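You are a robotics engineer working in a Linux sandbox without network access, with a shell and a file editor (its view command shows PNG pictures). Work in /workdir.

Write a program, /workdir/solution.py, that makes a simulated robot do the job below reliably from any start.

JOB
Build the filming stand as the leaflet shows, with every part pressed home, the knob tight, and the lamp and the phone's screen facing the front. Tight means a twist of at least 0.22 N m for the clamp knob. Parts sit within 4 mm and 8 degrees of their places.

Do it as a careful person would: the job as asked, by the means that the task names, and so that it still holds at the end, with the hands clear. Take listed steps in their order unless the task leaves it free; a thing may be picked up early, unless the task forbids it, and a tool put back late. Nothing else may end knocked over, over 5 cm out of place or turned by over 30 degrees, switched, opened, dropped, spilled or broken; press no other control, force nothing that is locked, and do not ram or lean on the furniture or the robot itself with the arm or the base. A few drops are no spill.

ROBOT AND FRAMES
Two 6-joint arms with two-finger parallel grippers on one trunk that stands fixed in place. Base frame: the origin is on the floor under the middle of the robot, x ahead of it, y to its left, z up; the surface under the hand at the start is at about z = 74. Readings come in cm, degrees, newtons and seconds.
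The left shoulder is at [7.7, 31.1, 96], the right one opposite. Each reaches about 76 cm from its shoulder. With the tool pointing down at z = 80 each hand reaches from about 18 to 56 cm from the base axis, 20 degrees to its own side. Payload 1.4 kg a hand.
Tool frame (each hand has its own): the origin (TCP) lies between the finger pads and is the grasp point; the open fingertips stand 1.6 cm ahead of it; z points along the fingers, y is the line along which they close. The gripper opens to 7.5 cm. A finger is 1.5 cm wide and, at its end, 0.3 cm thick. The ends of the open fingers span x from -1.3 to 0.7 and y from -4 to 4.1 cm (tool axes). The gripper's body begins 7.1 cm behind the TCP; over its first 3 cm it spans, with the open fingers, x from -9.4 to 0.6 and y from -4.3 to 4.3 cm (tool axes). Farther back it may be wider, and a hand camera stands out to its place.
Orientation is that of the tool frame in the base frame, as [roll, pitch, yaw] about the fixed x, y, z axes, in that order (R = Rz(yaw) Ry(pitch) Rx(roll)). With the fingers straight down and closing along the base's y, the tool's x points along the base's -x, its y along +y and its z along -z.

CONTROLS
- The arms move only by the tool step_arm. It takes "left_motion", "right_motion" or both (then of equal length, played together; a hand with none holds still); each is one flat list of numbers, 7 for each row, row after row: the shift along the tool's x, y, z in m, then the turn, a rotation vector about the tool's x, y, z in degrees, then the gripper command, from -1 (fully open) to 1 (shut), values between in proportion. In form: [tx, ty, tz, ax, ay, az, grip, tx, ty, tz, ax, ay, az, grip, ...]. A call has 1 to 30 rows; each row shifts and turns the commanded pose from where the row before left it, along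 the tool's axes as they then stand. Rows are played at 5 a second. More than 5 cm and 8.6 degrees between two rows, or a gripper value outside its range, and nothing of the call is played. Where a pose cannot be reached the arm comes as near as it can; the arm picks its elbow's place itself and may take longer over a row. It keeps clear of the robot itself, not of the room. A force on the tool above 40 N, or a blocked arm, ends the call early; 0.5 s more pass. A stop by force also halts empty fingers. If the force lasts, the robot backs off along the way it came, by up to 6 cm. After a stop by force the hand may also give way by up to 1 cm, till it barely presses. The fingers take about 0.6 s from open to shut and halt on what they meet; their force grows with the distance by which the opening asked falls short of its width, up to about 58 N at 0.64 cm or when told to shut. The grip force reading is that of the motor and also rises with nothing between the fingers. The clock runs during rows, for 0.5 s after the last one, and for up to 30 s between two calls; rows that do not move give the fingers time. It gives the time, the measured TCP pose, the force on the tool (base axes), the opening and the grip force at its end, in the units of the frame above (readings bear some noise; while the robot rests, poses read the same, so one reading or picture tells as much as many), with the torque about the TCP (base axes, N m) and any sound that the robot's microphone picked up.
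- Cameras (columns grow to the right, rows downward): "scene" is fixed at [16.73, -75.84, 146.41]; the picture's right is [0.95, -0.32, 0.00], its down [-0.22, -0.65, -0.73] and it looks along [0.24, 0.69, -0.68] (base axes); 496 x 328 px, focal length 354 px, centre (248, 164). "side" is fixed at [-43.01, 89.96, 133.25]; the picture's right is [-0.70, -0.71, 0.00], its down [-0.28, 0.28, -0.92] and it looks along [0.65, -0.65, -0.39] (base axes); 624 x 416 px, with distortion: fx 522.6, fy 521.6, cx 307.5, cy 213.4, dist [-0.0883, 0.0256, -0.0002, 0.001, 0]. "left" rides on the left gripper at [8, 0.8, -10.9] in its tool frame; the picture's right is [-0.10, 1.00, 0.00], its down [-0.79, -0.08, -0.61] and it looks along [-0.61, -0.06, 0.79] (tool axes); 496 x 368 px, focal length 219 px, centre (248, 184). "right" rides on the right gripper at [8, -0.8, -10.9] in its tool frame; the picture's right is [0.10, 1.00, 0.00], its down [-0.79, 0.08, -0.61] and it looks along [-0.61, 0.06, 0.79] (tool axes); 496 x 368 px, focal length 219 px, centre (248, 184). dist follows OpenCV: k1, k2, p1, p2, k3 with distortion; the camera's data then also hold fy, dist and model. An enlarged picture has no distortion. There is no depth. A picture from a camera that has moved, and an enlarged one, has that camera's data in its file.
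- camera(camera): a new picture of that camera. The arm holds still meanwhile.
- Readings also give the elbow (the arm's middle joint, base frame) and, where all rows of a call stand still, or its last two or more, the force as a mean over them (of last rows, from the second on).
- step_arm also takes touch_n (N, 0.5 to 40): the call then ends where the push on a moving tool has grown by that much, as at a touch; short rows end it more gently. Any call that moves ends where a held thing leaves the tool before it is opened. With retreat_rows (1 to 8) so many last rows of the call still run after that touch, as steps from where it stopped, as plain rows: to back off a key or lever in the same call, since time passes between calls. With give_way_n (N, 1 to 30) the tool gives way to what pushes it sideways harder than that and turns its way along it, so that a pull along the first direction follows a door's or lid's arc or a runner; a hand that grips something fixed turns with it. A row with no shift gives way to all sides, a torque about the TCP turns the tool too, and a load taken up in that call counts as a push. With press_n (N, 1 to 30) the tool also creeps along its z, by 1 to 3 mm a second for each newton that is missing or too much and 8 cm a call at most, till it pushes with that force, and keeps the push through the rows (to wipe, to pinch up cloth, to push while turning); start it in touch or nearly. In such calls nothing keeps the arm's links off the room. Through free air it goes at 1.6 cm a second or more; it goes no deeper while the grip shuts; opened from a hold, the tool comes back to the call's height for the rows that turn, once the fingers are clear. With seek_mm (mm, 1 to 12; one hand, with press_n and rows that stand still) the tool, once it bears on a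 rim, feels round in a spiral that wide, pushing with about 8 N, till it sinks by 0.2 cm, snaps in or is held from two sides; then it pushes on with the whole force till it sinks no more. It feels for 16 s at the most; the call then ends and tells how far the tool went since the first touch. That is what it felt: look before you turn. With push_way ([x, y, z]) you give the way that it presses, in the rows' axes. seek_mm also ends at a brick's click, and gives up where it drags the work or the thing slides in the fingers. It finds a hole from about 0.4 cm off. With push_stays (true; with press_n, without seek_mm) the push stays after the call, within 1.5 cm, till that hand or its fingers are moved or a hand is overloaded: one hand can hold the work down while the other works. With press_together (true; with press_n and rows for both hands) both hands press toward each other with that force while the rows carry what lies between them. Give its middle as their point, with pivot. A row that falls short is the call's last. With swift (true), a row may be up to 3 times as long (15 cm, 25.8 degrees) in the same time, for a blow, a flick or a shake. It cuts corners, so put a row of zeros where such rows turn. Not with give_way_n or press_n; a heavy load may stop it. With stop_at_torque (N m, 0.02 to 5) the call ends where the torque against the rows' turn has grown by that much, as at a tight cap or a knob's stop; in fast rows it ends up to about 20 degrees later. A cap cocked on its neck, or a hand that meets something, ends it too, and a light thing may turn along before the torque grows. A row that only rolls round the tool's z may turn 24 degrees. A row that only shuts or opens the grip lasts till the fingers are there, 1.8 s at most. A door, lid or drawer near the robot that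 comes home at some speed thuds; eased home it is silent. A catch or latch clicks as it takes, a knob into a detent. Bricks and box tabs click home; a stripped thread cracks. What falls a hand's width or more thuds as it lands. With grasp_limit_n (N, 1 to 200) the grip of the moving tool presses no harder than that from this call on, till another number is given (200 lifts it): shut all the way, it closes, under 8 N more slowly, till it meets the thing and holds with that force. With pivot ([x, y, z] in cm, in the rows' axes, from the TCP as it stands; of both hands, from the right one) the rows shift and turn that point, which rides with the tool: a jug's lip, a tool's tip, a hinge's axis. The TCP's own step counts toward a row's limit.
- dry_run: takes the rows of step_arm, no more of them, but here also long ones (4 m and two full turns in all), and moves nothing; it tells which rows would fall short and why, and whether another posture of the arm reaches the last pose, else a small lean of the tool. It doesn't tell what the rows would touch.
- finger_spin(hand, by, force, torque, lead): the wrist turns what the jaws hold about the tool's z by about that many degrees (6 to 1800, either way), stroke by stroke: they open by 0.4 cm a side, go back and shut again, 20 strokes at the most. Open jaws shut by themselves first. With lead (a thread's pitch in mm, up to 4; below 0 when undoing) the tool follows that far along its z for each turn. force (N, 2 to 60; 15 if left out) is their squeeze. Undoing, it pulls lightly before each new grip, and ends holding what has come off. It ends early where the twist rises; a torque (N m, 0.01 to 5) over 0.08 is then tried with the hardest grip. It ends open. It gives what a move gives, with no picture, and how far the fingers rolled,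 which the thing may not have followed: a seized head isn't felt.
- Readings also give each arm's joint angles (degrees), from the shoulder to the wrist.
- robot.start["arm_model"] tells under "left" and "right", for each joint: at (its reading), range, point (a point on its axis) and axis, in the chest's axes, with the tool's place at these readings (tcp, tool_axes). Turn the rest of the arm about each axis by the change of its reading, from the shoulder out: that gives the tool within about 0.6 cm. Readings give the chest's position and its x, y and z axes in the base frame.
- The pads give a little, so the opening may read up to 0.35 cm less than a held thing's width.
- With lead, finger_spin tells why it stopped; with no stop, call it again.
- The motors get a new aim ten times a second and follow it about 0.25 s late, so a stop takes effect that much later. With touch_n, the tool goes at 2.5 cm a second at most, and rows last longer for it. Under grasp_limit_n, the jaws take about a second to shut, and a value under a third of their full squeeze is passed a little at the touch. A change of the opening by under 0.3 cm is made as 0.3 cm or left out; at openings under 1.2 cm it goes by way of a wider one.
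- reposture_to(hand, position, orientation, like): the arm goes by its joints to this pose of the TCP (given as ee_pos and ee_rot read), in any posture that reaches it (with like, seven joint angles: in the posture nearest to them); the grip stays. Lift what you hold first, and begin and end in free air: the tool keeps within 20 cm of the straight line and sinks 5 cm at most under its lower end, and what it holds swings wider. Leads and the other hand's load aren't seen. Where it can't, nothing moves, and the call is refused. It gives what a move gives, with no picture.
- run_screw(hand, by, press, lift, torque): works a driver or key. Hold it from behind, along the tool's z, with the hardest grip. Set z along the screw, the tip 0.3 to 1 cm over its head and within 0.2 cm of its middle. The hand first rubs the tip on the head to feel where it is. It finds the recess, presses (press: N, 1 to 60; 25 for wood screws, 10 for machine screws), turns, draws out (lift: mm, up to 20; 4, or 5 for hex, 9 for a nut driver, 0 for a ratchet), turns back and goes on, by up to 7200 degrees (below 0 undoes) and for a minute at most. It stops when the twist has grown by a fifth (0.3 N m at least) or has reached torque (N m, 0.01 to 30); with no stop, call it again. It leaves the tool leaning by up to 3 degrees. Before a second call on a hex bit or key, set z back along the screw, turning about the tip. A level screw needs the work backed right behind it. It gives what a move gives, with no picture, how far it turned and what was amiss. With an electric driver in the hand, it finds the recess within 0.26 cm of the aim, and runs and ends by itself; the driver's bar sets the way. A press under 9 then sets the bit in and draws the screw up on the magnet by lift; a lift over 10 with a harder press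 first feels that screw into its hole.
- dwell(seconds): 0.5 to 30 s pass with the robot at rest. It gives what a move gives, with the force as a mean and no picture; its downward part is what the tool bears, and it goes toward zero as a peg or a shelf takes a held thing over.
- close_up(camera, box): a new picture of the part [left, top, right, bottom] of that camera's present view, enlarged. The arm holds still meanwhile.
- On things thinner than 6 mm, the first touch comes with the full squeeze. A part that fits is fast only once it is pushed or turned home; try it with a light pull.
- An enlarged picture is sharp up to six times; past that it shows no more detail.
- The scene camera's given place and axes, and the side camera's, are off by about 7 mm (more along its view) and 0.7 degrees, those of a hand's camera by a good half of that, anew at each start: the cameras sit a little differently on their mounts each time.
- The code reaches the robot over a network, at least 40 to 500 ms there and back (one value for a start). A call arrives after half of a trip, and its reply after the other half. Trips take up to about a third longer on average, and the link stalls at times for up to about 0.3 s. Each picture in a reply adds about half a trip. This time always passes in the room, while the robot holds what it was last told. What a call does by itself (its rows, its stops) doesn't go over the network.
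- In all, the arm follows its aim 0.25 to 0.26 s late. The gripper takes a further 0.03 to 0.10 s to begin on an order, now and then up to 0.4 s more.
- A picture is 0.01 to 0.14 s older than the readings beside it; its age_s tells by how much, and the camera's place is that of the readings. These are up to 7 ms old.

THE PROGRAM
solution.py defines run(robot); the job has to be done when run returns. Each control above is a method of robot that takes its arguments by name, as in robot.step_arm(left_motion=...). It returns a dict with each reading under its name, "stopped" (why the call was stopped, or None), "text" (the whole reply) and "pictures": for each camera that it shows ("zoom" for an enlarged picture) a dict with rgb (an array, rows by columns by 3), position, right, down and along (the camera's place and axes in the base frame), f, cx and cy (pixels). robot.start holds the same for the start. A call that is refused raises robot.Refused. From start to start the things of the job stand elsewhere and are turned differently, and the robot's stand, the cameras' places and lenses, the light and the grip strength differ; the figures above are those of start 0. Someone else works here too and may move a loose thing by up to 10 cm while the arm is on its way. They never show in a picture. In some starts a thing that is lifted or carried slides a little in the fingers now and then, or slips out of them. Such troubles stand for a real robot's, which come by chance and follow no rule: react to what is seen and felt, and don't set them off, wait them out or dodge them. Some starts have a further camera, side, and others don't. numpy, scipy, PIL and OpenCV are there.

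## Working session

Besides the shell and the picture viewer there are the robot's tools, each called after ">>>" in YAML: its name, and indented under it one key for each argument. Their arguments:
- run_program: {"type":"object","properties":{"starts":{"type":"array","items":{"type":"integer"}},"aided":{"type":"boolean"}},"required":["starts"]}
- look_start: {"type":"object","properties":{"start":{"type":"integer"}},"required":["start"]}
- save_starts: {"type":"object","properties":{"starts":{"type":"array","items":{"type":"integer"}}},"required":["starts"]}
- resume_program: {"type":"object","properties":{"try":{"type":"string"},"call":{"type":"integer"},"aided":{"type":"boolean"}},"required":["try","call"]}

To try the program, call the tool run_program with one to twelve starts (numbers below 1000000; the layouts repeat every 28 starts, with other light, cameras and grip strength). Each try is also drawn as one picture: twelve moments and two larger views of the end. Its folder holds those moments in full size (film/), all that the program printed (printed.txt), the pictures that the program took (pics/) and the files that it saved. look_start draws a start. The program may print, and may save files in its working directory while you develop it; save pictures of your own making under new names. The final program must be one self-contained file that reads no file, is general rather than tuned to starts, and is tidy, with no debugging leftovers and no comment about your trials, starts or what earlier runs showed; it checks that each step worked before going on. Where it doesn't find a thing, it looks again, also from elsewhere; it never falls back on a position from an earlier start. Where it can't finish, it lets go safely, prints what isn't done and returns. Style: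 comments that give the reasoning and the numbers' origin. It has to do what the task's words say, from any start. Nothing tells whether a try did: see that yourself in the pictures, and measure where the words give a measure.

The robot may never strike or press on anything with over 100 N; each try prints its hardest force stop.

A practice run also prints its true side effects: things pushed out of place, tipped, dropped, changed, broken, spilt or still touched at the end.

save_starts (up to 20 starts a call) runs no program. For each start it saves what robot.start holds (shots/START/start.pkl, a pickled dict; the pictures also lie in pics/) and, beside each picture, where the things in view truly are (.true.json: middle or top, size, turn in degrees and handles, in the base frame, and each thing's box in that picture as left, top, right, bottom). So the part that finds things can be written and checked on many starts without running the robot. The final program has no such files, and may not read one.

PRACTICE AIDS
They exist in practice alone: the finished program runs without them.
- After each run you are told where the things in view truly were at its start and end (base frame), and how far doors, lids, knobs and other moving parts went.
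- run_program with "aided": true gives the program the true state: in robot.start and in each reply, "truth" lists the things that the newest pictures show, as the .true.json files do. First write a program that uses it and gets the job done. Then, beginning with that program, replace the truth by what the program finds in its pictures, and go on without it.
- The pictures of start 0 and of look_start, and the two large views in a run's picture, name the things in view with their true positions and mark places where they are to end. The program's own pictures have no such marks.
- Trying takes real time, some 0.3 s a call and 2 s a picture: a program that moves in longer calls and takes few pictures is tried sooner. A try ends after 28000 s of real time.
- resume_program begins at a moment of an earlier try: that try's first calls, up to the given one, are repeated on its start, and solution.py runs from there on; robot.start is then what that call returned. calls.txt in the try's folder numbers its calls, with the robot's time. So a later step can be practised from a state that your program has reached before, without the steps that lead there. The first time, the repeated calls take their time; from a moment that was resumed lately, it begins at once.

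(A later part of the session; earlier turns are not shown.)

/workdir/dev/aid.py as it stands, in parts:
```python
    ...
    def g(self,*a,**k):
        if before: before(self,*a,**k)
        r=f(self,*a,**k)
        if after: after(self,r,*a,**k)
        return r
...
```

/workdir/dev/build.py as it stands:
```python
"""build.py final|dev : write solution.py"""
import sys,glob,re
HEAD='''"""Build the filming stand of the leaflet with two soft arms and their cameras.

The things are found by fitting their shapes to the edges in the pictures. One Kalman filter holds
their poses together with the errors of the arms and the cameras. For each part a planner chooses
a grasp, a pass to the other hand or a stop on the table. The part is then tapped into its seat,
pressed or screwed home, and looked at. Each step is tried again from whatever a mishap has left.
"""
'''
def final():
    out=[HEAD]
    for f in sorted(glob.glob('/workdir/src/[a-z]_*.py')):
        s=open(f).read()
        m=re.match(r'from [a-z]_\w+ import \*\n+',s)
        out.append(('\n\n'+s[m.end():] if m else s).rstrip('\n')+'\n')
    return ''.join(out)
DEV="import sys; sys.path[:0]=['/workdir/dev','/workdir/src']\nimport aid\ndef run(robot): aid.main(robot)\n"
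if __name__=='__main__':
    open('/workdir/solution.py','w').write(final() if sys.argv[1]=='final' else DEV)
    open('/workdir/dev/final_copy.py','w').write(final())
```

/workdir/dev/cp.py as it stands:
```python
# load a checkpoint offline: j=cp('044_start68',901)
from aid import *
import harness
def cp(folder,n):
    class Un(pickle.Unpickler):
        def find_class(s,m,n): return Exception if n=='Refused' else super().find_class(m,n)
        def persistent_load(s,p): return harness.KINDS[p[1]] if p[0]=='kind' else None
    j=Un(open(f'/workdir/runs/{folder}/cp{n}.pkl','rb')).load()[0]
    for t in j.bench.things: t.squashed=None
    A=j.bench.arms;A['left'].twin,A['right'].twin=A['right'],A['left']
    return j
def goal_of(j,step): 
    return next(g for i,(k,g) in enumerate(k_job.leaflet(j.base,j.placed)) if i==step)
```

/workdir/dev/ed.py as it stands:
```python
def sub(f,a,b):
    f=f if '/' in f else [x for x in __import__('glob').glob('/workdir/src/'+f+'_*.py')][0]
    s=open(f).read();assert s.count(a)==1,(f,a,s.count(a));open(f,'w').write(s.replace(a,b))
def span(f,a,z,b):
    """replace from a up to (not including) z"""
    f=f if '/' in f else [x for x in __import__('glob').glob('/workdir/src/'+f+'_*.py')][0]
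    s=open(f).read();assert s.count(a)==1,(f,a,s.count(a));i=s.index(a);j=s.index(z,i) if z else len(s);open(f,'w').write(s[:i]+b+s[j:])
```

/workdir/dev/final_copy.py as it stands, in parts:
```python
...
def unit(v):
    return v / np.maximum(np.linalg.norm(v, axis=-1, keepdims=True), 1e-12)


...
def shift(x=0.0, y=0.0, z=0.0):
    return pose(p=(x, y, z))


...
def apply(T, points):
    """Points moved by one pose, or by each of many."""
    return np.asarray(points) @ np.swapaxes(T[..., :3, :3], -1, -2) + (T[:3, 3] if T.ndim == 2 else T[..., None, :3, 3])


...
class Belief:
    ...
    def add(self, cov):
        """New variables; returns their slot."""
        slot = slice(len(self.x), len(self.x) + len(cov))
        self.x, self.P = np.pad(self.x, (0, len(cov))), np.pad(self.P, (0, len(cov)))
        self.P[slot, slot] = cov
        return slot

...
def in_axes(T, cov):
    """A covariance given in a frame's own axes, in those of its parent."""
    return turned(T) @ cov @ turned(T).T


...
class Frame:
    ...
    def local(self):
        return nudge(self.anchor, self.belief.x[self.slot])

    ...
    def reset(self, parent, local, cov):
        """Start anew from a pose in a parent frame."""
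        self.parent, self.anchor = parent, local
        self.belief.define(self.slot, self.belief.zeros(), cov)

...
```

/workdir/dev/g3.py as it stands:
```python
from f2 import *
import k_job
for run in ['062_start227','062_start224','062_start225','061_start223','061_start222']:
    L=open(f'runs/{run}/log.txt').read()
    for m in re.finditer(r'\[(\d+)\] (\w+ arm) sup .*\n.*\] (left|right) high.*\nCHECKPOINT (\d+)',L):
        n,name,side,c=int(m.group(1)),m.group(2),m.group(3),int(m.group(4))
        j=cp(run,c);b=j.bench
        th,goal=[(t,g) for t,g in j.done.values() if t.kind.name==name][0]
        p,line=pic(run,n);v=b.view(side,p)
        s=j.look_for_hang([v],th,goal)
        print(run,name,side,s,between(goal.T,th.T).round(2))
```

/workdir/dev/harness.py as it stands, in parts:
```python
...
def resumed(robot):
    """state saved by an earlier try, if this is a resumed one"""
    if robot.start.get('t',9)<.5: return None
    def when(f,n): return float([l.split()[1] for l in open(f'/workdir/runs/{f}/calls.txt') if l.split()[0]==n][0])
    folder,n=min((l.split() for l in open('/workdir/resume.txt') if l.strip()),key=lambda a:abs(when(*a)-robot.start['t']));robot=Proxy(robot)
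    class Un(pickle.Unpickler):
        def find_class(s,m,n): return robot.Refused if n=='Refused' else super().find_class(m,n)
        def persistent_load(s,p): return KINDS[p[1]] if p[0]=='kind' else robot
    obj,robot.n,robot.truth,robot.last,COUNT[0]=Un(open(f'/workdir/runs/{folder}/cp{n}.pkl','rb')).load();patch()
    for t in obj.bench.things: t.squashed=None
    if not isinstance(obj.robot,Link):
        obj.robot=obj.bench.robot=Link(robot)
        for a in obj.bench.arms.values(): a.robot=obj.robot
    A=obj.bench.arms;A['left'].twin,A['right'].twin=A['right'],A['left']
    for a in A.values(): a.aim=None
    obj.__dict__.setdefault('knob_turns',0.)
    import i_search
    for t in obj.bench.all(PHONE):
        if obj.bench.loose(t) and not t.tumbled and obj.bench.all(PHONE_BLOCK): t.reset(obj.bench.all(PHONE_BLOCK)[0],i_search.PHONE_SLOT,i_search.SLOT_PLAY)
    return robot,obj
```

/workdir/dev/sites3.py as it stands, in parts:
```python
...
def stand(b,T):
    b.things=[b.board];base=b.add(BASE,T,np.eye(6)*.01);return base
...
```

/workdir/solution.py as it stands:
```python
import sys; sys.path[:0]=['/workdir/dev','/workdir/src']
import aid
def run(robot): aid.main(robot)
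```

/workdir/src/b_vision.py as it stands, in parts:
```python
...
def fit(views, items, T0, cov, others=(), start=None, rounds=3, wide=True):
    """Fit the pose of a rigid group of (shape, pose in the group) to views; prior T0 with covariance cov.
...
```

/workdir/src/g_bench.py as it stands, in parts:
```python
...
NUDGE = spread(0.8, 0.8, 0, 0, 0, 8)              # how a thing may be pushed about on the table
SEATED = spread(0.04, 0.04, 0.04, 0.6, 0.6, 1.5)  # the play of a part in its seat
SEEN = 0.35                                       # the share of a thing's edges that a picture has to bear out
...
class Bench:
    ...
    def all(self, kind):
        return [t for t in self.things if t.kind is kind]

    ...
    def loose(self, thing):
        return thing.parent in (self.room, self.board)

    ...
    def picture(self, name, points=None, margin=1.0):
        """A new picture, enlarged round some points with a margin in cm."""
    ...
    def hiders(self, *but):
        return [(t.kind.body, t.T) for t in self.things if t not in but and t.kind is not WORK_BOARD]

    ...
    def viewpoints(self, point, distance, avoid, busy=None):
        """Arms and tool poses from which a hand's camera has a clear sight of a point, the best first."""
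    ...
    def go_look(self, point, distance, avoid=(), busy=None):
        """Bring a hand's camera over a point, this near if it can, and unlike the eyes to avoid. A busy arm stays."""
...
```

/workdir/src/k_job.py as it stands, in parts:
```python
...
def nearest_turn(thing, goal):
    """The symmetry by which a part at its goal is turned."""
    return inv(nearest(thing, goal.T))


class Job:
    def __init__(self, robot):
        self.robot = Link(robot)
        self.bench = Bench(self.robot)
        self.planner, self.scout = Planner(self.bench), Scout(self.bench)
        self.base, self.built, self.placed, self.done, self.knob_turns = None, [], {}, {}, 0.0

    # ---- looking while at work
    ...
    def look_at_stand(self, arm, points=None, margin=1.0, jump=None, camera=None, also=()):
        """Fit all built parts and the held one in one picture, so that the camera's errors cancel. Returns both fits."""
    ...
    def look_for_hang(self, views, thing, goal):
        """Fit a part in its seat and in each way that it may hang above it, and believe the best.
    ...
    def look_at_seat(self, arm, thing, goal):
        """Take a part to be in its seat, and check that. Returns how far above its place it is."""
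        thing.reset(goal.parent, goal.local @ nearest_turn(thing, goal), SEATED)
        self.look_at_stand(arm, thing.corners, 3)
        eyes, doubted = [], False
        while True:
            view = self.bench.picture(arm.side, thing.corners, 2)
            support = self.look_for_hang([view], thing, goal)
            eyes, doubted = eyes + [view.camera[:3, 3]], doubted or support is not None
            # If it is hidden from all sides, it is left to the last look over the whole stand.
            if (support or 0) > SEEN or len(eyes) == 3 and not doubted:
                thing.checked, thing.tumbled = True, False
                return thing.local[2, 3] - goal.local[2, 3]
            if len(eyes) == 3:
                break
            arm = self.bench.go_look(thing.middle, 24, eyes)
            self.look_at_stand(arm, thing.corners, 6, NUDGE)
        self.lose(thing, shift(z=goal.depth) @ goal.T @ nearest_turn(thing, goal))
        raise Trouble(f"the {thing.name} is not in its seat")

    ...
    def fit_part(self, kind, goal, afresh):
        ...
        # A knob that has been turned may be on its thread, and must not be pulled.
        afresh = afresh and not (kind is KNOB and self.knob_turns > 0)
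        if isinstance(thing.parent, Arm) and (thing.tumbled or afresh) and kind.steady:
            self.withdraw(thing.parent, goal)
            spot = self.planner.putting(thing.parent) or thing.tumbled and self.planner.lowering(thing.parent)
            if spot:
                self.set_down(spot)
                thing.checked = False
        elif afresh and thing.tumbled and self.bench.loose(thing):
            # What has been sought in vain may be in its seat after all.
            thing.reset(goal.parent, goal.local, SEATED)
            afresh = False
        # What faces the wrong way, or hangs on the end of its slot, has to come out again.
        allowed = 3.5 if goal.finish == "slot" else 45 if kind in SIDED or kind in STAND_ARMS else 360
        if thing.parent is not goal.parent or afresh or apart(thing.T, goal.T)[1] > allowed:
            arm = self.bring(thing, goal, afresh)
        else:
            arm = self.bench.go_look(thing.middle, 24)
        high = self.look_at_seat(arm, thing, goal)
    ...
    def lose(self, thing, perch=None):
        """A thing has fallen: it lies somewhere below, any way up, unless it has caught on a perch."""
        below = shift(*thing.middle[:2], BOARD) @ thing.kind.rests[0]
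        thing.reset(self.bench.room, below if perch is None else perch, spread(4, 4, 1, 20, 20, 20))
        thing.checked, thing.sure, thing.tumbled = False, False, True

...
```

```bash
cd /workdir; for s in 228 232 233; do echo == $s; grep -B7 -A3 "SAYS Trying" runs/063_start$s/log.txt | grep -v "settle\|^    \|CHECKP\|aid.py" | sed 's/  */ /g; s/\[ /[/g; s/\([[ -]\)0\./\1./g' | cut -c1-135; done | head -120
```

```text
== 228
 adopt sleeve .33 clear [63.8 20.8 75.6] tilt 1 1 views
[412 t=726 cpu=129] GRASP sleeve left cost 4.3 slant 25 at [63.8 20.8 75.6] grip [-.3 . 1.83]
 o128 [415] sleeve sup .76 n 306 d [-.03 .19 -.28 -.62 1.16 -.04] 
 width 3.14 want 3.2 off [.13 -.01 .29 1.03 1.58 .28]
 [431 t=757.0] step_arm {} stopped: None {'left hand out of reach, approached as far as the arm can': 'row 2 (row 2: the arm is stretch
[431 t=757 cpu=131] SAYS Trying again: the sleeve did not come up freely.
[432 t=758 cpu=131] STEP sleeve 
 direct 1.6
--
[824 t=1435 cpu=166] STEP lamp 
 adopt lamp .34 clear [66.3 -39.9 75.2] tilt 90 1 views
 o209 [829] parts block sup .91 n 100 d [.03 -.02 .07 . .07 -.12] 
[829 t=1450 cpu=167] GRASP lamp right cost 16.6 slant 39 at [66.3 -39.9 75.2] grip [-2.65 .54 4.3 ]
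 o210 [831] lamp sup .78 n 273 d [.01 -.07 .15 1.18 -.84 .28] 
[838 t=1467 cpu=167] SAYS Trying again: the fingers did not close on the lamp as planned.
[841 t=1470 cpu=167] STEP lamp 
 adopt lamp .38 clear [66.4 -40.2 75.1] tilt 91 1 views
== 232
[138 t=318 cpu=74] STEP column 
 o50 [140] column sup .72 n 186 d [-.13 .14 -.02 .55 -2.75 .4 ] 
 adopt column .32 clear [26.5 -29.8 75.9] tilt 93 1 views
[140 t=322 cpu=76] GRASP column right cost 4.6 slant 4 at [26.5 -29.8 75.9] grip [-.7 -. 5.94]
 o51 [142] column sup .55 n 152 d [.5 -.11 -.24 -.65 -.35 -.57] 
[148 t=337 cpu=76] SAYS Trying again: the fingers did not close on the column as planned.
[151 t=341 cpu=76] STEP column 
 adopt column .31 clear [26.7 -29.9 76. ] tilt 93 1 views
--
 o107 [379] sleeve sup .84 n 24 d [-.02 -.02 -.08 .01 -.24 .01] 
 o107 [379] short arm sup .72 n 196 d [-.01 -.02 .01 .05 .03 -.09] 
 o108 [380] sleeve sup .68 n 198 d [.03 -.09 -.04 -1.62 .42 .17] 
 [380 t=657 cpu=102] left high .01 
[380 t=657 cpu=102] STEP long arm 
 [381 t=664.6] step_arm {} stopped: None {'right hand out of reach, approached as far as the arm can': 'row 22 (row 22: joint 4 at its 
[381 t=665 cpu=104] SAYS Trying again: the right arm was stopped on its way.
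[384 t=669 cpu=104] STEP long arm 
 o109 [388] long arm sup .54 n 391 d [.01 .01 .04 .14 .15 -.03] 
 adopt long arm .17 clear [54.2 38.8 75.7] tilt 3 1 views
 o110 [390] long arm sup .56 n 443 d [-.02 -. .06 -.82 .87 -.19] 
 adopt long arm .25 clear [54.1 38.8 75.7] tilt 1 2 views
 o111 [392] long arm sup .68 n 420 d [-.05 .07 -.04 -.03 .02 .11] 
 adopt long arm .33 clear [54.1 38.8 75.7] tilt 1 3 views
[392 t=689 cpu=109] GRASP long arm left cost 1.8 slant 1 at [54.1 38.8 75.7] grip [-. . 1.95]
 o112 [394] long arm sup .04 n 326 d [. -.02 .02 -. .02 . ] 
[394 t=698 cpu=109] SAYS Trying again: the long arm is not where it was.
[397 t=702 cpu=109] STEP long arm afresh
 o113 [399] long arm sup .02 n 355 d [.01 -.01 .01 . -.02 -.03] 
--
 width 5.98 want 6.203480049070405 off [.16 -.14 -.14 -1.39 -.06 -.81]
 rethink microphone left [.08 -.02 -.17 -1.22 1.44 -.38] pad [-.59 -.09 3.02]
 o200 [815] microphone sup .83 n 161 d [-.01 .01 . .03 .02 .08] 
 in hand [.13 -.02 -.43 -1.25 2.47 -.2 ]
 direct inf
[815 t=1475 cpu=164] PUT [29.74 38.2 76.05]
 [816 t=1479.6] step_arm {} stopped: stopped in row 7 (left hand): the held thing left the tool; the commanded pose is now the measured
[816 t=1480 cpu=164] SAYS Trying again: the microphone slipped out of the hand.
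[817 t=1481 cpu=164] STEP microphone 
 o201 [820] microphone sup .10 n 87 d [.24 -1.78 .25 -11.9 -10.63 -1.84] 
 adopt microphone .36 clear [65. -2.5 75.2] tilt 97 1 views
 o202 [821] phone block sup .62 n 39 d [-.04 -.19 .03 -.23 -.1 -.16] 
[821 t=1488 cpu=173] GRASP microphone right cost 20.1 slant 43 skew at [65. -2.3 75.2] grip [-1.43 -.03 2.38]
 o203 [827] microphone sup .76 n 230 d [.11 -.51 -.35 -1.43 1.3 -.97] 
[840 t=1534 cpu=174] SAYS Trying again: the fingers did not close on the microphone as planned.
[843 t=1539 cpu=174] STEP microphone afresh
 adopt microphone .33 clear [64.8 -1.8 75.1] tilt 95 1 views
 o205 [846] phone block sup .82 n 185 d [-.05 -.03 -.06 -.19 .03 .12] 
[846 t=1546 cpu=182] GRASP microphone left cost 22.9 slant 45 skew at [64.8 -1.8 75.1] grip [-1.27 -.75 3.63]
 o206 [851] microphone sup .69 n 243 d [-.07 -.23 -.01 .5 .69 -.11] 
[859 t=1586 cpu=183] SAYS Trying again: the fingers did not close on the microphone as planned.
[862 t=1591 cpu=183] STEP microphone 
 adopt microphone .31 clear [65.4 -2.5 75. ] tilt 95 1 views
--
 adopt windscreen .31 clear [66. -24.8 75.7] tilt 89 2 views
 o241 [994] phone block sup .81 n 178 d [-.01 -.12 -.15 -.09 .03 -.04] 
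 o241 [994] parts block sup .78 n 81 d [-.02 .01 .11 .04 -.07 . ] 
[994 t=1832 cpu=209] GRASP windscreen right cost 13.5 slant 30 at [66. -24.7 75.7] grip [-.61 -.35 2. ]
 o242 [996] windscreen sup .81 n 127 d [-.06 -.03 -.14 -.52 .03 .14] 
[1005 t=1849 cpu=209] SAYS Trying again: the hand does not get to the windscreen.
[1009 t=1854 cpu=209] STEP windscreen 
[1009 t=1854 cpu=209] GRASP windscreen right cost 14.8 slant 15 at [66. -24.7 75.7] grip [-.67 -.18 2.56]
== 233
[172 t=401 cpu=80] STEP column 
 adopt column .26 clear [51.6 -42.4 75.7] tilt 94 1 views
 o57 [175] parts block sup .68 n 73 d [. -.17 .03 -.17 .04 -.09] 
[175 t=409 cpu=82] GRASP column right cost 6.4 slant 11 at [51.6 -42.3 75.7] grip [-.68 . 3.82]
 o58 [177] column sup .65 n 281 d [.09 -.08 .22 .64 .58 .32] 
[191 t=433 cpu=82] SAYS Trying again: the hand does not get to the column.
[195 t=439 cpu=82] STEP column 
[195 t=439 cpu=83] GRASP column right cost 7.4 slant 35 at [51.7 -42.3 75.7] grip [-.54 . 9.55]
--
 o168 [651] medium arm sup .69 n 299 d [.02 .06 -.05 -.12 .69 -.97] 
 o168 [651] clamp knob sup .75 n 187 d [.02 .04 -.04 -.05 .03 .49] 
[653 t=1289 cpu=130] STEP cradle 
 adopt cradle .30 clear [69. -17.9 75.3] tilt 90 1 views
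 o170 [658] phone block sup .77 n 106 d [-.19 .17 -.19 .87 .3 -.05] 
 o170 [658] parts block sup .77 n 141 d [-.01 -.07 .09 -.09 .06 -.07] 
[658 t=1303 cpu=147] SAYS Trying again: no way to take the cradle.
[659 t=1322 cpu=147] STEP cradle 
 adopt cradle .33 clear [69.2 -18. 75.2] tilt 90 1 views
 o172 [662] phone block sup .80 n 229 d [-.01 .05 -.21 .36 . -.04] 
 o172 [662] parts block sup .80 n 146 d [.01 -.01 .12 -.07 .05 -.06] 
[662 t=1323 cpu=156] GRASP cradle right cost 22.6 slant 37 skew at [69.2 -18. 75.2] grip [.21 -1.39 .03]
 o173 [664] cradle sup .72 n 171 d [.94 -.38 -.25 1.24 -.79 2.02] 
[675 t=1353 cpu=157] SAYS Trying again: the fingers did not close on the cradle as planned.
[678 t=1358 cpu=157] STEP cradle afresh
 adopt cradle .34 clear [70.9 -17.5 75. ] tilt 89 1 views
--
 direct inf
 rethink cradle right [. . . . . .] pad [2.26 -1.39 2.14]
 o178 [703] cradle sup .71 n 207 d [-. .01 .05 .04 -.02 .71] 
[703 t=1411 cpu=163] GRASP cradle left cost 7.8 slant 100 at [44.3 -22.4 92.5] grip [5.12 . 3.29]
 o179 [706] cradle sup .75 n 218 d [-.09 -.06 -.37 1.47 -.18 -2.42] 
 rethink cradle left [. . . . . .] pad [2.45 -1.4 2.12]
 o180 [708] cradle sup .77 n 336 d [-.32 -.29 -.41 .98 -.52 -3.29] 
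[708 t=1427 cpu=164] SAYS Trying again: the cradle is held otherwise than was planned for.
[711 t=1433 cpu=164] STEP cradle 
 direct inf
[713 t=1437 cpu=165] SAYS Trying again: the cradle is held otherwise than was planned for.
 [716 t=1441.2] step_arm {} stopped: None {'left hand out of reach, approached as far as the arm can': 'row 2 (row 2: joint 4 at its en
[716 t=1441 cpu=165] STEP cradle afresh
```

```bash
cd /workdir; cat > dev/e_.py <<'E'
from ed import *
sub('k','''        elif afresh and thing.tumbled and self.bench.loose(thing):
            # What has been sought in vain may be in its seat after all.
''','''        elif afresh and thing.tumbled and thing is self.unseated and self.bench.loose(thing):
            # What was not seen in its seat, and has since been sought in vain, may be there after all.
''')
sub('k','''        self.lose(thing, shift(z=goal.depth) @ goal.T @ nearest_turn(thing, goal))
''','''        self.unseated = thing
        self.lose(thing, shift(z=goal.depth) @ goal.T @ nearest_turn(thing, goal))
''')
sub('k','''        self.base, self.built, self.placed, self.done, self.knob_turns = None, [], {}, {}, 0.0
''','''        self.base, self.built, self.placed, self.done = None, [], {}, {}
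        self.knob_turns, self.unseated = 0.0, None
''')
sub('k','''        eyes, doubted = [], False
        while True:
            view = self.bench.picture(arm.side, thing.corners, 2)
            support = self.look_for_hang([view], thing, goal)
            eyes, doubted = eyes + [view.camera[:3, 3]], doubted or support is not None
            # If it is hidden from all sides, it is left to the last look over the whole stand.
            if (support or 0) > SEEN or len(eyes) == 3 and not doubted:
                thing.checked, thing.tumbled = True, False
                return thing.local[2, 3] - goal.local[2, 3]
            if len(eyes) == 3:
                break
            arm = self.bench.go_look(thing.middle, 24, eyes)
            self.look_at_stand(arm, thing.corners, 6, NUDGE)
''','''        eyes, supports = [], []
        for _ in range(3):
            if eyes:
                arm = self.bench.go_look(thing.middle, 24, eyes)
                self.look_at_stand(arm, thing.corners, 6, NUDGE)
            view = self.bench.picture(arm.side, thing.corners, 2)
            eyes.append(view.camera[:3, 3])
            supports.append(self.look_for_hang([view], thing, goal))
            # What is hidden from all sides is left to the last look over the whole stand.
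            if (supports[-1] or 0) > SEEN or supports == [None] * 3:
                thing.checked, thing.tumbled = True, False
                return thing.local[2, 3] - goal.local[2, 3]
''')
sub('/workdir/dev/harness.py',"    obj.__dict__.setdefault('knob_turns',0.)\n","    obj.__dict__.setdefault('knob_turns',0.);obj.__dict__.setdefault('unseated',None)\n")
E
./py dev/e_.py; cat > dev/g5.py <<'E'
from cp import *
from g_bench import *
j=cp('063_start229',903);b=j.bench;ph=b.all(PHONE)[0];g=goal_of(j,12)
ph.reset(g.parent,g.local,SEATED);eyes=[]
for k in range(3):
    for further in (0,6,12):
        r=next(b.viewpoints(ph.middle,24+further,eyes),None)
        if r: break
    arm,T=r;e=apply(T,arm.eye.local[:3,3]);eyes.append(e);print(arm.side,further,e.round(1),(unit(e-ph.middle)@ph.T[:3,:3]).round(2))
E
./py dev/g5.py; awk '/STEP cradle/{f=1} /STEP lamp/{f=0} f' runs/063_start233/log.txt | grep -v "settle\|^    \|CHECKP\|aid.py\| base sup\|remote sup\|column sup\|sleeve sup\|arm sup\|knob sup\|block sup" | sed 's/  */ /g; s/\[ /[/g; s/\([[ -]\)0\./\1./g' | cut -c1-150 | sed -n 9,60p
```

```text
right 0 [ 16.7   3.4 113.4] [ 0.26 -0.52  0.81]
left 0 [ 16.2  17.5 113.2] [-0.33 -0.49  0.81]
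right 0 [ 19.3  -7.2 107. ] [ 0.71 -0.45  0.55]
[678 t=1358 cpu=157] STEP cradle afresh
 adopt cradle .34 clear [70.9 -17.5 75. ] tilt 89 1 views
[681 t=1364 cpu=162] GRASP cradle right cost 25.2 slant 44 skew at [70.8 -17.5 75. ] grip [2.71 -1.42 1.52]
 o176 [684] cradle sup .70 n 268 d [.11 .29 .13 .43 .17 .29] 
 width 2.02 want 2.072771626783392 off [.36 .15 .43 1.01 -1.75 .53]
 rethink cradle right [-.23 .74 -.45 -18.03 .11 7.97] pad [2.26 -1.39 2.15]
 o177 [700] cradle sup .63 n 137 d [. . -. . .04 .02] 
 in hand [.5 .38 .67 10.13 1.18 -4.69]
 direct inf
 rethink cradle right [. . . . . .] pad [2.26 -1.39 2.14]
 o178 [703] cradle sup .71 n 207 d [-. .01 .05 .04 -.02 .71] 
[703 t=1411 cpu=163] GRASP cradle left cost 7.8 slant 100 at [44.3 -22.4 92.5] grip [5.12 . 3.29]
 o179 [706] cradle sup .75 n 218 d [-.09 -.06 -.37 1.47 -.18 -2.42] 
 rethink cradle left [. . . . . .] pad [2.45 -1.4 2.12]
 o180 [708] cradle sup .77 n 336 d [-.32 -.29 -.41 .98 -.52 -3.29] 
[708 t=1427 cpu=164] SAYS Trying again: the cradle is held otherwise than was planned for.
[711 t=1433 cpu=164] STEP cradle 
 direct inf
[713 t=1437 cpu=165] SAYS Trying again: the cradle is held otherwise than was planned for.
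 [716 t=1441.2] step_arm {} stopped: None {'left hand out of reach, approached as far as the arm can': 'row 2 (row 2: joint 4 at its end (1 is at the 
[716 t=1441 cpu=165] STEP cradle afresh
[716 t=1441 cpu=166] PUT [38.83 -14.36 75.46]
[716 t=1441 cpu=167] SAYS Trying again: no free way for the left arm.
 [720 t=1448.0] step_arm {} stopped: None {'left hand out of reach, approached as far as the arm can': 'row 2 (row 2: joint 4 at its end (1 is at the 
[720 t=1448 cpu=167] STEP cradle 
 direct inf
 rethink cradle right [. . . . . .] pad [2.29 -1.42 2.14]
 o181 [722] cradle sup .79 n 208 d [.06 .05 .04 .7 -.22 2.25] 
[722 t=1453 cpu=168] GRASP cradle left cost 6.2 slant 82 at [44.7 -21.3 89.2] grip [-2.56 . 3.3 ]
 o182 [725] cradle sup .85 n 306 d [-.09 -.03 -.16 -.03 .55 -2.95] 
 rethink cradle left [. . . . . .] pad [2.38 -1.44 2.16]
 o183 [727] cradle sup .73 n 288 d [-.25 -.32 -.23 -3.09 -1.78 -4.27] 
 rethink cradle left [. . . . . .] pad [2.72 -1.27 2.03]
 width 1.91 want 1.8 off [.03 .04 .09 -.19 -.34 .29]
 rethink cradle left [. . . . . .] pad [-2.43 -. 2.61]
 o184 [736] cradle sup .74 n 407 d [.21 -.13 .26 3.15 3.02 .18] 
 in hand [-.14 .03 .19 -.49 4.74 .09]
 direct .5
 rethink cradle left [. . . . . .] pad [-2.88 -.01 2.55]
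 o185 [739] cradle sup .69 n 331 d [.01 -.01 .02 -.22 -.16 -.1 ] 
[739 t=1486 cpu=169] FIT left cost .5 slant 7 short .0
 o186 [740] cradle sup .65 n 224 d [.01 . .05 -.26 .01 .06] 
 o187 [743] cradle sup .68 n 323 d [.01 -.01 .05 -.3 -.01 . ] 
 o188 [745] cradle sup .81 n 325 d [.26 .92 -.21 -.46 -.03 .33] 
 o189 [746] cradle sup .78 n 216 d [-.13 .43 -.34 -.1 -.02 -.01] 
 o190 [747] cradle sup .71 n 401 d [-.02 .05 .05 .07 .09 -.06] 
 tap[750] aim [-.01 . ] hover [-.02 -.03] land [.02 .02] h -.79 rot [.1 .1 .2]
 [754 t=1503 cpu=172] sink off [-.01 -.08 .36 -.3 -.1 .13] h .36
 [757 t=1506.5] step_arm {} stopped: None {'heard': 'snap'}
 [760 t=1510 cpu=172] push snap True lever 2.1
 o192 [764] cradle sup .72 n 308 d [.13 .15 .12 -1.12 .71 .69] 
 [764 t=1513 cpu=173] left high -.00 
```

```bash
cd /workdir; ./py dev/build.py final; awk 'length>140{print FILENAME":"FNR": "$0}' solution.py; wc -l solution.py; cat > /tmp/unused.py <<'E'
import ast,re,collections
s=open('/workdir/solution.py').read();t=ast.parse(s)
words=collections.Counter(re.findall(r'[A-Za-z_]\w*',s))
names=set()
for n in ast.walk(t):
    if isinstance(n,(ast.FunctionDef,ast.ClassDef)): names.add(n.name)
    if isinstance(n,ast.Name) and isinstance(n.ctx,ast.Store): names.add(n.id)
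    if isinstance(n,ast.Attribute) and isinstance(n.ctx,ast.Store): names.add(n.attr)
    if isinstance(n,ast.alias): names.add((n.asname or n.name).split('.')[0])
    if isinstance(n,ast.arg): names.add(n.arg)
print([n for n in names if words[n]<2])
E
./py /tmp/unused.py; grep -n -i "trial\|start [0-9]\|earlier run\|debug\|open(\|TODO\|truth" solution.py | cut -c1-160; sed -n 1,32p solution.py
```

```text
solution.py:2613:         results = [fit([view], [(thing.shape, np.eye(4))], arm.T @ local, in_axes(arm.T, cov), self.bench.hiders(thing)) for local in guesses]
3245 solution.py
['__len__', '__getitem__']
424:        trials = leaders[np.arange(count) % len(leaders)]
425:        trials[len(leaders):] += scale * RANDOM.standard_normal((count - len(leaders), 6)) @ root.T
426:        cells = np.clip(np.rint(trials @ J.T / cell), -40, 40).astype(int) + 40
427:        score = table[rows, cells].mean(1) - 0.004 * (((trials - mean) @ precision) * (trials - mean)).sum(1)
428:        leaders = trials[np.argsort(-score)[:keep]]
2177:            trials = np.repeat(poses, 40, 0)
2178:            noise = RANDOM.normal(size=(len(trials), 5)) * (RANDOM.random((len(trials), 5)) < 0.6)
2180:            centres = apply(trials, middle[None])[:, 0] + step * noise[:, :3] * (1, 1, 0)
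2182:            trials[:, :3, :3] = rotations(noise[:, [3, 4, 2]] * (tilt, tilt, step / reach)) @ trials[:, :3, :3]
2183:            trials[:, :3, 3] = centres - trials[:, :3, :3] @ middle
2184:            trials = self.dropped(kind, trials)
2185:            scores = self.judge(kind, trials, 0.6 * step).reshape(-1, 40)
2186:            poses = trials.reshape(-1, 40, 4, 4)[np.arange(len(poses)), scores.argmax(1)]
"""Build the filming stand of the leaflet with two soft arms and their cameras.

The things are found by fitting their shapes to the edges in the pictures. One Kalman filter holds
their poses together with the errors of the arms and the cameras. For each part a planner chooses
a grasp, a pass to the other hand or a stop on the table. The part is then tapped into its seat,
pressed or screwed home, and looked at. Each step is tried again from whatever a mishap has left.
"""
import contextlib
import functools
import itertools
import math

import cv2
import numpy as np
from scipy.spatial import ConvexHull, cKDTree

cv2.setNumThreads(1)

# --------------------------------------------------------------------------------------
# Rigid motions. Lengths are in cm, angles in degrees unless a name says otherwise.
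# --------------------------------------------------------------------------------------
X, Y, Z = np.eye(3)


def unit(v):
    return v / np.maximum(np.linalg.norm(v, axis=-1, keepdims=True), 1e-12)


def norm(v):
    return float(np.linalg.norm(v))
```

```bash
cd /workdir; sed -i 's/\btrials\b/samples/g' src/b_vision.py src/i_search.py; grep -c "samples" src/b_vision.py src/i_search.py; grep -n "samples" /tmp/src_bak8/b_vision.py /tmp/src_bak8/i_search.py | head; cat > dev/e_.py <<'E'
from ed import *
sub('k','''        results = [fit([view], [(thing.shape, np.eye(4))], arm.T @ local, in_axes(arm.T, cov), self.bench.hiders(thing)) for local in guesses]
''','''        items, hiders = [(thing.shape, np.eye(4))], self.bench.hiders(thing)
        results = [fit([view], items, arm.T @ local, in_axes(arm.T, cov), hiders) for local in guesses]
''')
E
./py dev/e_.py; ./py dev/build.py final; awk 'length>140{print FILENAME":"FNR": "$0}' solution.py; ./py dev/kin.py 10 2>&1 | tail -2 | cut -c1-250; ./py dev/g3.py 2>&1 | tail -3 | cut -c1-100; rm -rf /tmp/src_bak9; cp -r src /tmp/src_bak9; cp solution.py /tmp/final_064.py; head -c 300 solution.py
```

```text
src/b_vision.py:5
src/i_search.py:8
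10 L put L |shut R |colu R* put R L |slee L |shor L |slee L |long L |slee L |medi L |clam L stroke41 |crad R L |lamp R |micr R* L |phon R |wind R L 49s
061_start222 short arm left 0.6469188598865409 [ 0.05  0.01  0.03 -0.03 -0.   -0.  ]
061_start222 long arm left 0.5613449533130139 [-0.02  0.   -0.01  0.03 -0.    0.01]
061_start222 medium arm left 0.701734156778207 [ 0.02 -0.03  0.02 -0.   -0.02  0.  ]
"""Build the filming stand of the leaflet with two soft arms and their cameras.

The things are found by fitting their shapes to the edges in the pictures. One Kalman filter holds
their poses together with the errors of the arms and the cameras. For each part a planner chooses
a grasp, a pass to the
```

>>> run_program:
  starts: [234,235,236,237,238,239]

```text
start 234: the program ran to its end; ended at 1981 s after 1085 calls; force stops 0; side effects: none; picture: runs/064_start234/film.png
truly, at the start (base frame, cm): stand base middle [46.0, 1.0, 76.3], turned -90.0 degrees; spacer sleeve middle [52.0, 25.3, 75.5], turned -140.0 degrees; short stand arm middle [61.3, 9.4, 75.6], turned -80.0 degrees; spacer sleeve middle [48.6, 19.1, 75.5], turned 23.0 degrees; long stand arm middle [47.1, 38.8, 75.6], turned 43.0 degrees; spacer sleeve middle [29.3, 33.6, 75.5], turned 82.0 degrees; medium stand arm middle [30.8, 10.0, 75.6], turned -157.0 degrees; phone middle [52.0, -15.0, 78.6], turned 180.0 degrees; shutter remote middle [33.9, -35.1, 75.4], turned -66.0 degrees; square column middle [64.8, -14.9, 75.6], turned -85.0 degrees; clamp knob middle [34.3, -14.8, 75.6], turned -72.0 degrees; microphone middle [27.9, -11.3, 75.4], turned 149.0 degrees; foam windscreen middle [36.8, -46.1, 75.5], turned -108.0 degrees; video lamp middle [51.0, -35.0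, 78.7], turned -90.0 degrees; phone cradle middle [55.4, -41.8, 75.1], turned -2.0 degrees; phone block middle [52.0, -17.0, 75.7], turned -90.0 degrees
truly, at the end (base frame, cm): stand base middle [35.8, 11.2, 76.3], turned -90.0 degrees; spacer sleeve middle [38.3, 11.2, 83.1], turned 180.0 degrees; short stand arm middle [38.3, 14.7, 81.2], turned -90.0 degrees; spacer sleeve middle [38.3, 11.2, 79.3], turned 179.0 degrees; long stand arm middle [38.3, 5.7, 85.0], turned -90.0 degrees; spacer sleeve middle [38.3, 11.2, 86.9], turned 0.0 degrees; medium stand arm middle [34.6, 11.3, 88.8], turned -90.0 degrees; phone middle [30.4, 11.2, 93.8], turned -89.0 degrees; shutter remote middle [32.4, 4.3, 76.7], turned -90.0 degrees; square column middle [38.3, 11.2, 83.6], turned 0.0 degrees; clamp knob middle [38.3, 11.2, 90.8], turned 168.0 degrees; microphone middle [38.3, 18.7, 83.9], turned -90.0 degrees; foam windscreen middle [38.3, 18.7, 86.1], turned 179.0 degrees; video lamp middle [38.4, -0.3, 88.0], turned -89.0 degrees; phone cradle middle [30.3, 11.3, 90.1], turned 91.0 degrees
Trying again: the column is not where it was.
Trying again: the cradle is held otherwise than was planned for.
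Trying again: the cradle is held otherwise than was planned for.
The stand is built and checked.

start 235: the program ran to its end; ended at 1923 s after 1043 calls; force stops 0; side effects: none; picture: runs/064_start235/film.png
truly, at the start (base frame, cm): stand base middle [36.0, -9.0, 76.3], turned -90.0 degrees; spacer sleeve middle [52.4, -4.8, 75.5], turned 88.0 degrees; short stand arm middle [38.2, 17.7, 75.6], turned 128.0 degrees; spacer sleeve middle [41.2, 5.8, 75.5], turned 140.0 degrees; long stand arm middle [24.5, 17.0, 75.6], turned -1.0 degrees; spacer sleeve middle [52.7, 20.3, 75.5], turned -28.0 degrees; medium stand arm middle [20.6, -1.4, 75.6], turned 174.0 degrees; phone middle [42.0, -25.0, 78.6], turned 180.0 degrees; shutter remote middle [28.4, -26.3, 75.4], turned 15.0 degrees; square column middle [55.0, -42.5, 75.6], turned -123.0 degrees; clamp knob middle [22.9, -27.7, 75.6], turned 165.0 degrees; microphone middle [30.9, -50.8, 75.7], turned 8.0 degrees; foam windscreen middle [22.2, -17.6, 76.1], turned -63.0 degrees; video lamp middle [39.7, -51.4, 75.6], turned -19.0 degrees; phone cradle middle [54.7, -26.5, 75.2], turned -85.0 degrees; phone block middle [42.0, -27.0, 75.7], turned -90.0 degrees
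truly, at the end (base frame, cm): stand base middle [35.4, 8.5, 76.3], turned -88.0 degrees; spacer sleeve middle [37.9, 8.6, 83.1], turned -178.0 degrees; short stand arm middle [37.8, 12.1, 81.2], turned -88.0 degrees; spacer sleeve middle [37.9, 8.6, 86.9], turned 92.0 degrees; long stand arm middle [38.1, 3.1, 85.0], turned -88.0 degrees; spacer sleeve middle [37.9, 8.7, 79.3], turned -177.0 degrees; medium stand arm middle [34.1, 8.5, 88.8], turned -88.0 degrees; phone middle [29.9, 8.3, 93.8], turned -87.0 degrees; shutter remote middle [32.2, 1.5, 76.7], turned -87.0 degrees; square column middle [37.9, 8.6, 83.6], turned -87.0 degrees; clamp knob middle [37.9, 8.6, 90.8], turned -12.0 degrees; microphone middle [37.6, 16.1, 83.9], turned -178.0 degrees; foam windscreen middle [37.6, 16.1, 86.1], turned -163.0 degrees; video lamp middle [38.4, -2.9, 88.0], turned -87.0 degrees; phone cradle middle [29.9, 8.4, 90.1], turned 93.0 degrees
The stand is built and checked.

start 236: the program ran to its end; ended at 447 s after 221 calls; force stops 0; side effects: rig column is still touched; picture: runs/064_start236/film.png
truly, at the start (base frame, cm): stand base middle [52.1, 2.2, 76.3], turned -87.0 degrees; spacer sleeve middle [32.8, 18.2, 75.5], turned -154.0 degrees; short stand arm middle [55.4, 25.4, 75.6], turned 114.0 degrees; spacer sleeve middle [42.2, 43.1, 75.5], turned 119.0 degrees; long stand arm middle [46.9, 31.4, 75.6], turned -87.0 degrees; spacer sleeve middle [25.8, 24.6, 75.5], turned -62.0 degrees; medium stand arm middle [27.2, -2.9, 75.6], turned 23.0 degrees; phone middle [48.4, -12.1, 78.6], turned -177.0 degrees; shutter remote middle [32.4, -35.9, 75.4], turned 6.0 degrees; square column middle [31.4, -23.1, 75.9], turned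 8.0 degrees; clamp knob middle [31.4, -13.9, 75.6], turned 3.0 degrees; microphone middle [34.9, -42.1, 75.1], turned 101.0 degrees; foam windscreen middle [27.5, -31.5, 76.1], turned 10.0 degrees; video lamp middle [48.3, -32.1, 78.7], turned -87.0 degrees; phone cradle middle [48.5, -15.9, 77.1], turned 3.0 degrees; work board middle [41.6, 3.6, 74.3], turned -87.0 degrees
truly, at the end (base frame, cm): stand base middle [36.8, 10.7, 76.3], turned -91.0 degrees; spacer sleeve middle [21.4, 14.7, 75.3], turned -87.0 degrees; short stand arm middle [54.3, 25.9, 75.6], turned 114.0 degrees; spacer sleeve middle [41.1, 43.5, 75.5], turned 119.0 degrees; long stand arm middle [45.7, 31.8, 75.6], turned -87.0 degrees; spacer sleeve middle [24.7, 24.9, 75.5], turned -61.0 degrees; medium stand arm middle [26.2, -2.5, 75.6], turned 24.0 degrees; phone middle [47.5, -11.6, 78.6], turned -177.0 degrees; shutter remote middle [33.2, 3.9, 76.7], turned 90.0 degrees; square column middle [26.3, -17.3, 86.1], turned -107.0 degrees; clamp knob middle [30.5, -13.5, 75.6], turned 3.0 degrees; microphone middle [34.9, -42.1, 75.1], turned 101.0 degrees; foam windscreen middle [26.7, -31.4, 76.1], turned -73.0 degrees; video lamp middle [47.4, -31.7, 78.7], turned -87.0 degrees; phone cradle middle [47.6, -15.5, 77.1], turned 3.0 degrees; phone block middle [47.4, -13.6, 75.7], turned -87.0 degrees
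Leaving out a view: out of the right arm's reach.
Leaving out a view: out of the right arm's reach.
Leaving out a view: out of the right arm's reach.
Leaving out a view: out of the right arm's reach.
Leaving out a view: out of the right arm's reach.
Leaving out a view: out of the right arm's reach.
Trying again: out of the right arm's reach.
Trying again: out of the right arm's reach.
Trying again: out of the right arm's reach.
Trying again: out of the right arm's reach.
Trying again: out of the right arm's reach.
Trying again: out of the right arm's reach.
Trying again: out of the right arm's reach.
Trying again: out of the right arm's reach.
Trying again: out of the right arm's reach.
Trying again: out of the right arm's reach.
Trying again: out of the right arm's reach.
Trying again: out of the right arm's reach.
Trying again: out of the right arm's reach.
Trying again: out of the right arm's reach.
Trying again: out of the right arm's reach.
Trying again: out of the right arm's reach.
Trying again: out of the right arm's reach.
Giving up: nine tries have failed. Not done: column, sleeve, short arm, sleeve, long arm, sleeve, medium arm, clamp knob, cradle, lamp, microphone, phone, windscreen
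Trying again: out of the right arm's reach.
Trying again: out of the right arm's reach.
Trying again: out of the right arm's reach.
Trying again: out of the right arm's reach.
Trying again: out of the right arm's reach.
Trying again: out of the right arm's reach.
Trying again: out of the right arm's reach.
Trying again: out of the right arm's reach.
Trying again: out of the right arm's reach.
The hands are not clear: nine tries have failed.

start 237: the program ran to its end; ended at 1734 s after 930 calls; force stops 0; side effects: none; picture: runs/064_start237/film.png
truly, at the start (base frame, cm): stand base middle [40.8, -1.8, 76.3], turned -89.0 degrees; spacer sleeve middle [59.4, 16.9, 75.2], turned 91.0 degrees; short stand arm middle [52.7, 10.9, 75.6], turned -93.0 degrees; spacer sleeve middle [58.9, 11.5, 75.3], turned 22.0 degrees; long stand arm middle [36.8, 39.0, 75.6], turned -83.0 degrees; spacer sleeve middle [28.9, 36.6, 75.5], turned -149.0 degrees; medium stand arm middle [47.9, 28.6, 75.6], turned -32.0 degrees; phone middle [46.9, -17.7, 78.6], turned -179.0 degrees; shutter remote middle [26.7, -35.5, 75.4], turned 128.0 degrees; square column middle [53.8, -8.4, 75.9], turned 52.0 degrees; clamp knob middle [33.6, -18.4, 75.6], turned -76.0 degrees; microphone middle [52.3, -2.5, 75.7], turned -176.0 degrees; foam windscreen middle [35.8, -45.4, 75.7], turned -131.0 degrees; video lamp middle [51.0, -44.0, 75.6], turned -86.0 degrees; phone cradle middle [27.8, -5.6, 75.5], turned -59.0 degrees; work board middle [40.8, -1.8, 74.3], turned -89.0 degrees
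truly, at the end (base frame, cm): stand base middle [36.9, 11.1, 76.3], turned -89.0 degrees; spacer sleeve middle [39.3, 11.1, 83.1], turned 91.0 degrees; short stand arm middle [39.3, 14.6, 81.2], turned -89.0 degrees; spacer sleeve middle [39.3, 11.1, 79.3], turned 1.0 degrees; long stand arm middle [39.4, 5.6, 85.0], turned -89.0 degrees; spacer sleeve middle [39.4, 11.2, 86.9], turned -179.0 degrees; medium stand arm middle [35.6, 11.2, 88.8], turned -90.0 degrees; phone middle [31.4, 11.2, 93.8], turned -89.0 degrees; shutter remote middle [33.6, 4.2, 76.7], turned 91.0 degrees; square column middle [39.3, 11.1, 83.6], turned -179.0 degrees; clamp knob middle [39.3, 11.1, 90.8], turned 160.0 degrees; microphone middle [39.3, 18.6, 83.9], turned 1.0 degrees; foam windscreen middle [39.3, 18.6, 86.1], turned 43.0 degrees; video lamp middle [39.5, -0.4, 88.0], turned -89.0 degrees; phone cradle middle [31.4, 11.1, 90.1], turned 91.0 degrees
The stand is built and checked.

start 238: the program ran to its end; ended at 2010 s after 1069 calls; force stops 0; side effects: none; picture: runs/064_start238/film.png
truly, at the start (base frame, cm): stand base middle [45.3, -2.7, 76.3], turned -90.0 degrees; spacer sleeve middle [58.5, 30.9, 75.5], turned -112.0 degrees; short stand arm middle [31.3, 3.9, 75.6], turned 13.0 degrees; spacer sleeve middle [30.8, 33.6, 75.5], turned -128.0 degrees; long stand arm middle [46.0, 37.9, 75.6], turned 118.0 degrees; spacer sleeve middle [51.0, 11.5, 75.5], turned -143.0 degrees; medium stand arm middle [34.8, 21.9, 75.6], turned -28.0 degrees; phone middle [51.3, -18.7, 78.6], turned -180.0 degrees; shutter remote middle [63.0, -47.8, 74.8], turned 11.0 degrees; square column middle [63.0, -12.1, 75.9], turned 15.0 degrees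; clamp knob middle [36.3, -19.5, 75.6], turned -34.0 degrees; microphone middle [55.9, -3.5, 75.7], turned 45.0 degrees; foam windscreen middle [29.1, -9.9, 76.1], turned -41.0 degrees; video lamp middle [50.4, -46.9, 75.4], turned 114.0 degrees; phone cradle middle [51.3, -22.5, 77.1], turned 0.0 degrees; parts block middle [50.3, -35.7, 75.7], turned -90.0 degrees
truly, at the end (base frame, cm): stand base middle [36.3, 12.3, 76.3], turned -88.0 degrees; spacer sleeve middle [38.8, 12.4, 86.9], turned -88.0 degrees; short stand arm middle [38.7, 15.8, 81.2], turned -88.0 degrees; spacer sleeve middle [38.9, 12.3, 83.1], turned -178.0 degrees; long stand arm middle [39.0, 6.8, 85.0], turned -88.0 degrees; spacer sleeve middle [38.8, 12.4, 79.3], turned 92.0 degrees; medium stand arm middle [35.1, 12.3, 88.8], turned -89.0 degrees; phone middle [30.9, 12.2, 93.8], turned -88.0 degrees; shutter remote middle [33.1, 5.5, 76.7], turned 92.0 degrees; square column middle [38.8, 12.4, 83.6], turned -178.0 degrees; clamp knob middle [38.8, 12.4, 90.8], turned 38.0 degrees; microphone middle [38.6, 19.8, 83.9], turned -88.0 degrees; foam windscreen middle [38.6, 19.8, 86.1], turned -99.0 degrees; video lamp middle [39.2, 0.8, 88.0], turned -88.0 degrees; phone cradle middle [30.9, 12.2, 90.1], turned 91.0 degrees
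The stand is built and checked.

start 239: the program ran to its end; ended at 1811 s after 1062 calls; force stops 0; side effects: none; picture: runs/064_start239/film.png
truly, at the start (base frame, cm): stand base middle [47.3, 4.3, 76.3], turned 1.0 degrees; spacer sleeve middle [34.9, 15.9, 75.5], turned -92.0 degrees; short stand arm middle [55.8, 33.4, 75.6], turned -38.0 degrees; spacer sleeve middle [29.1, 31.2, 75.5], turned 126.0 degrees; long stand arm middle [45.1, 37.2, 75.6], turned -80.0 degrees; spacer sleeve middle [42.0, 20.6, 75.5], turned 22.0 degrees; medium stand arm middle [33.2, 43.7, 75.5], turned 85.0 degrees; phone middle [52.0, -15.0, 78.6], turned 180.0 degrees; shutter remote middle [36.8, -36.2, 75.4], turned -153.0 degrees; square column middle [65.7, -23.6, 75.5], turned 14.0 degrees; clamp knob middle [35.0, -16.0, 75.6], turned 0.0 degrees; microphone middle [30.9, 1.3, 75.7], turned -6.0 degrees; foam windscreen middle [29.4, -6.4, 76.1], turned 169.0 degrees; video lamp middle [51.0, -35.0, 78.7], turned -90.0 degrees; phone cradle middle [40.8, -7.5, 75.5], turned 19.0 degrees; parts block middle [51.0, -32.0, 75.7], turned -90.0 degrees
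truly, at the end (base frame, cm): stand base middle [34.0, 15.7, 76.3], turned -88.0 degrees; spacer sleeve middle [36.5, 15.8, 86.9], turned 91.0 degrees; short stand arm middle [36.3, 19.2, 81.2], turned -88.0 degrees; spacer sleeve middle [36.4, 15.7, 79.3], turned -88.0 degrees; long stand arm middle [36.6, 10.2, 85.0], turned -88.0 degrees; spacer sleeve middle [36.4, 15.7, 83.1], turned -88.0 degrees; medium stand arm middle [32.7, 15.7, 88.8], turned -89.0 degrees; phone middle [28.4, 15.7, 93.8], turned -89.0 degrees; shutter remote middle [30.8, 8.7, 76.7], turned -88.0 degrees; square column middle [36.5, 15.7, 83.6], turned -178.0 degrees; clamp knob middle [36.4, 15.7, 90.8], turned -125.0 degrees; microphone middle [36.2, 23.2, 83.9], turned 3.0 degrees; foam windscreen middle [36.2, 23.2, 86.1], turned -99.0 degrees; video lamp middle [36.8, 4.2, 88.0], turned -88.0 degrees; phone cradle middle [28.5, 15.7, 90.1], turned 91.0 degrees
Trying again: the medium arm slipped out of the hand.
The stand is built and checked.
```

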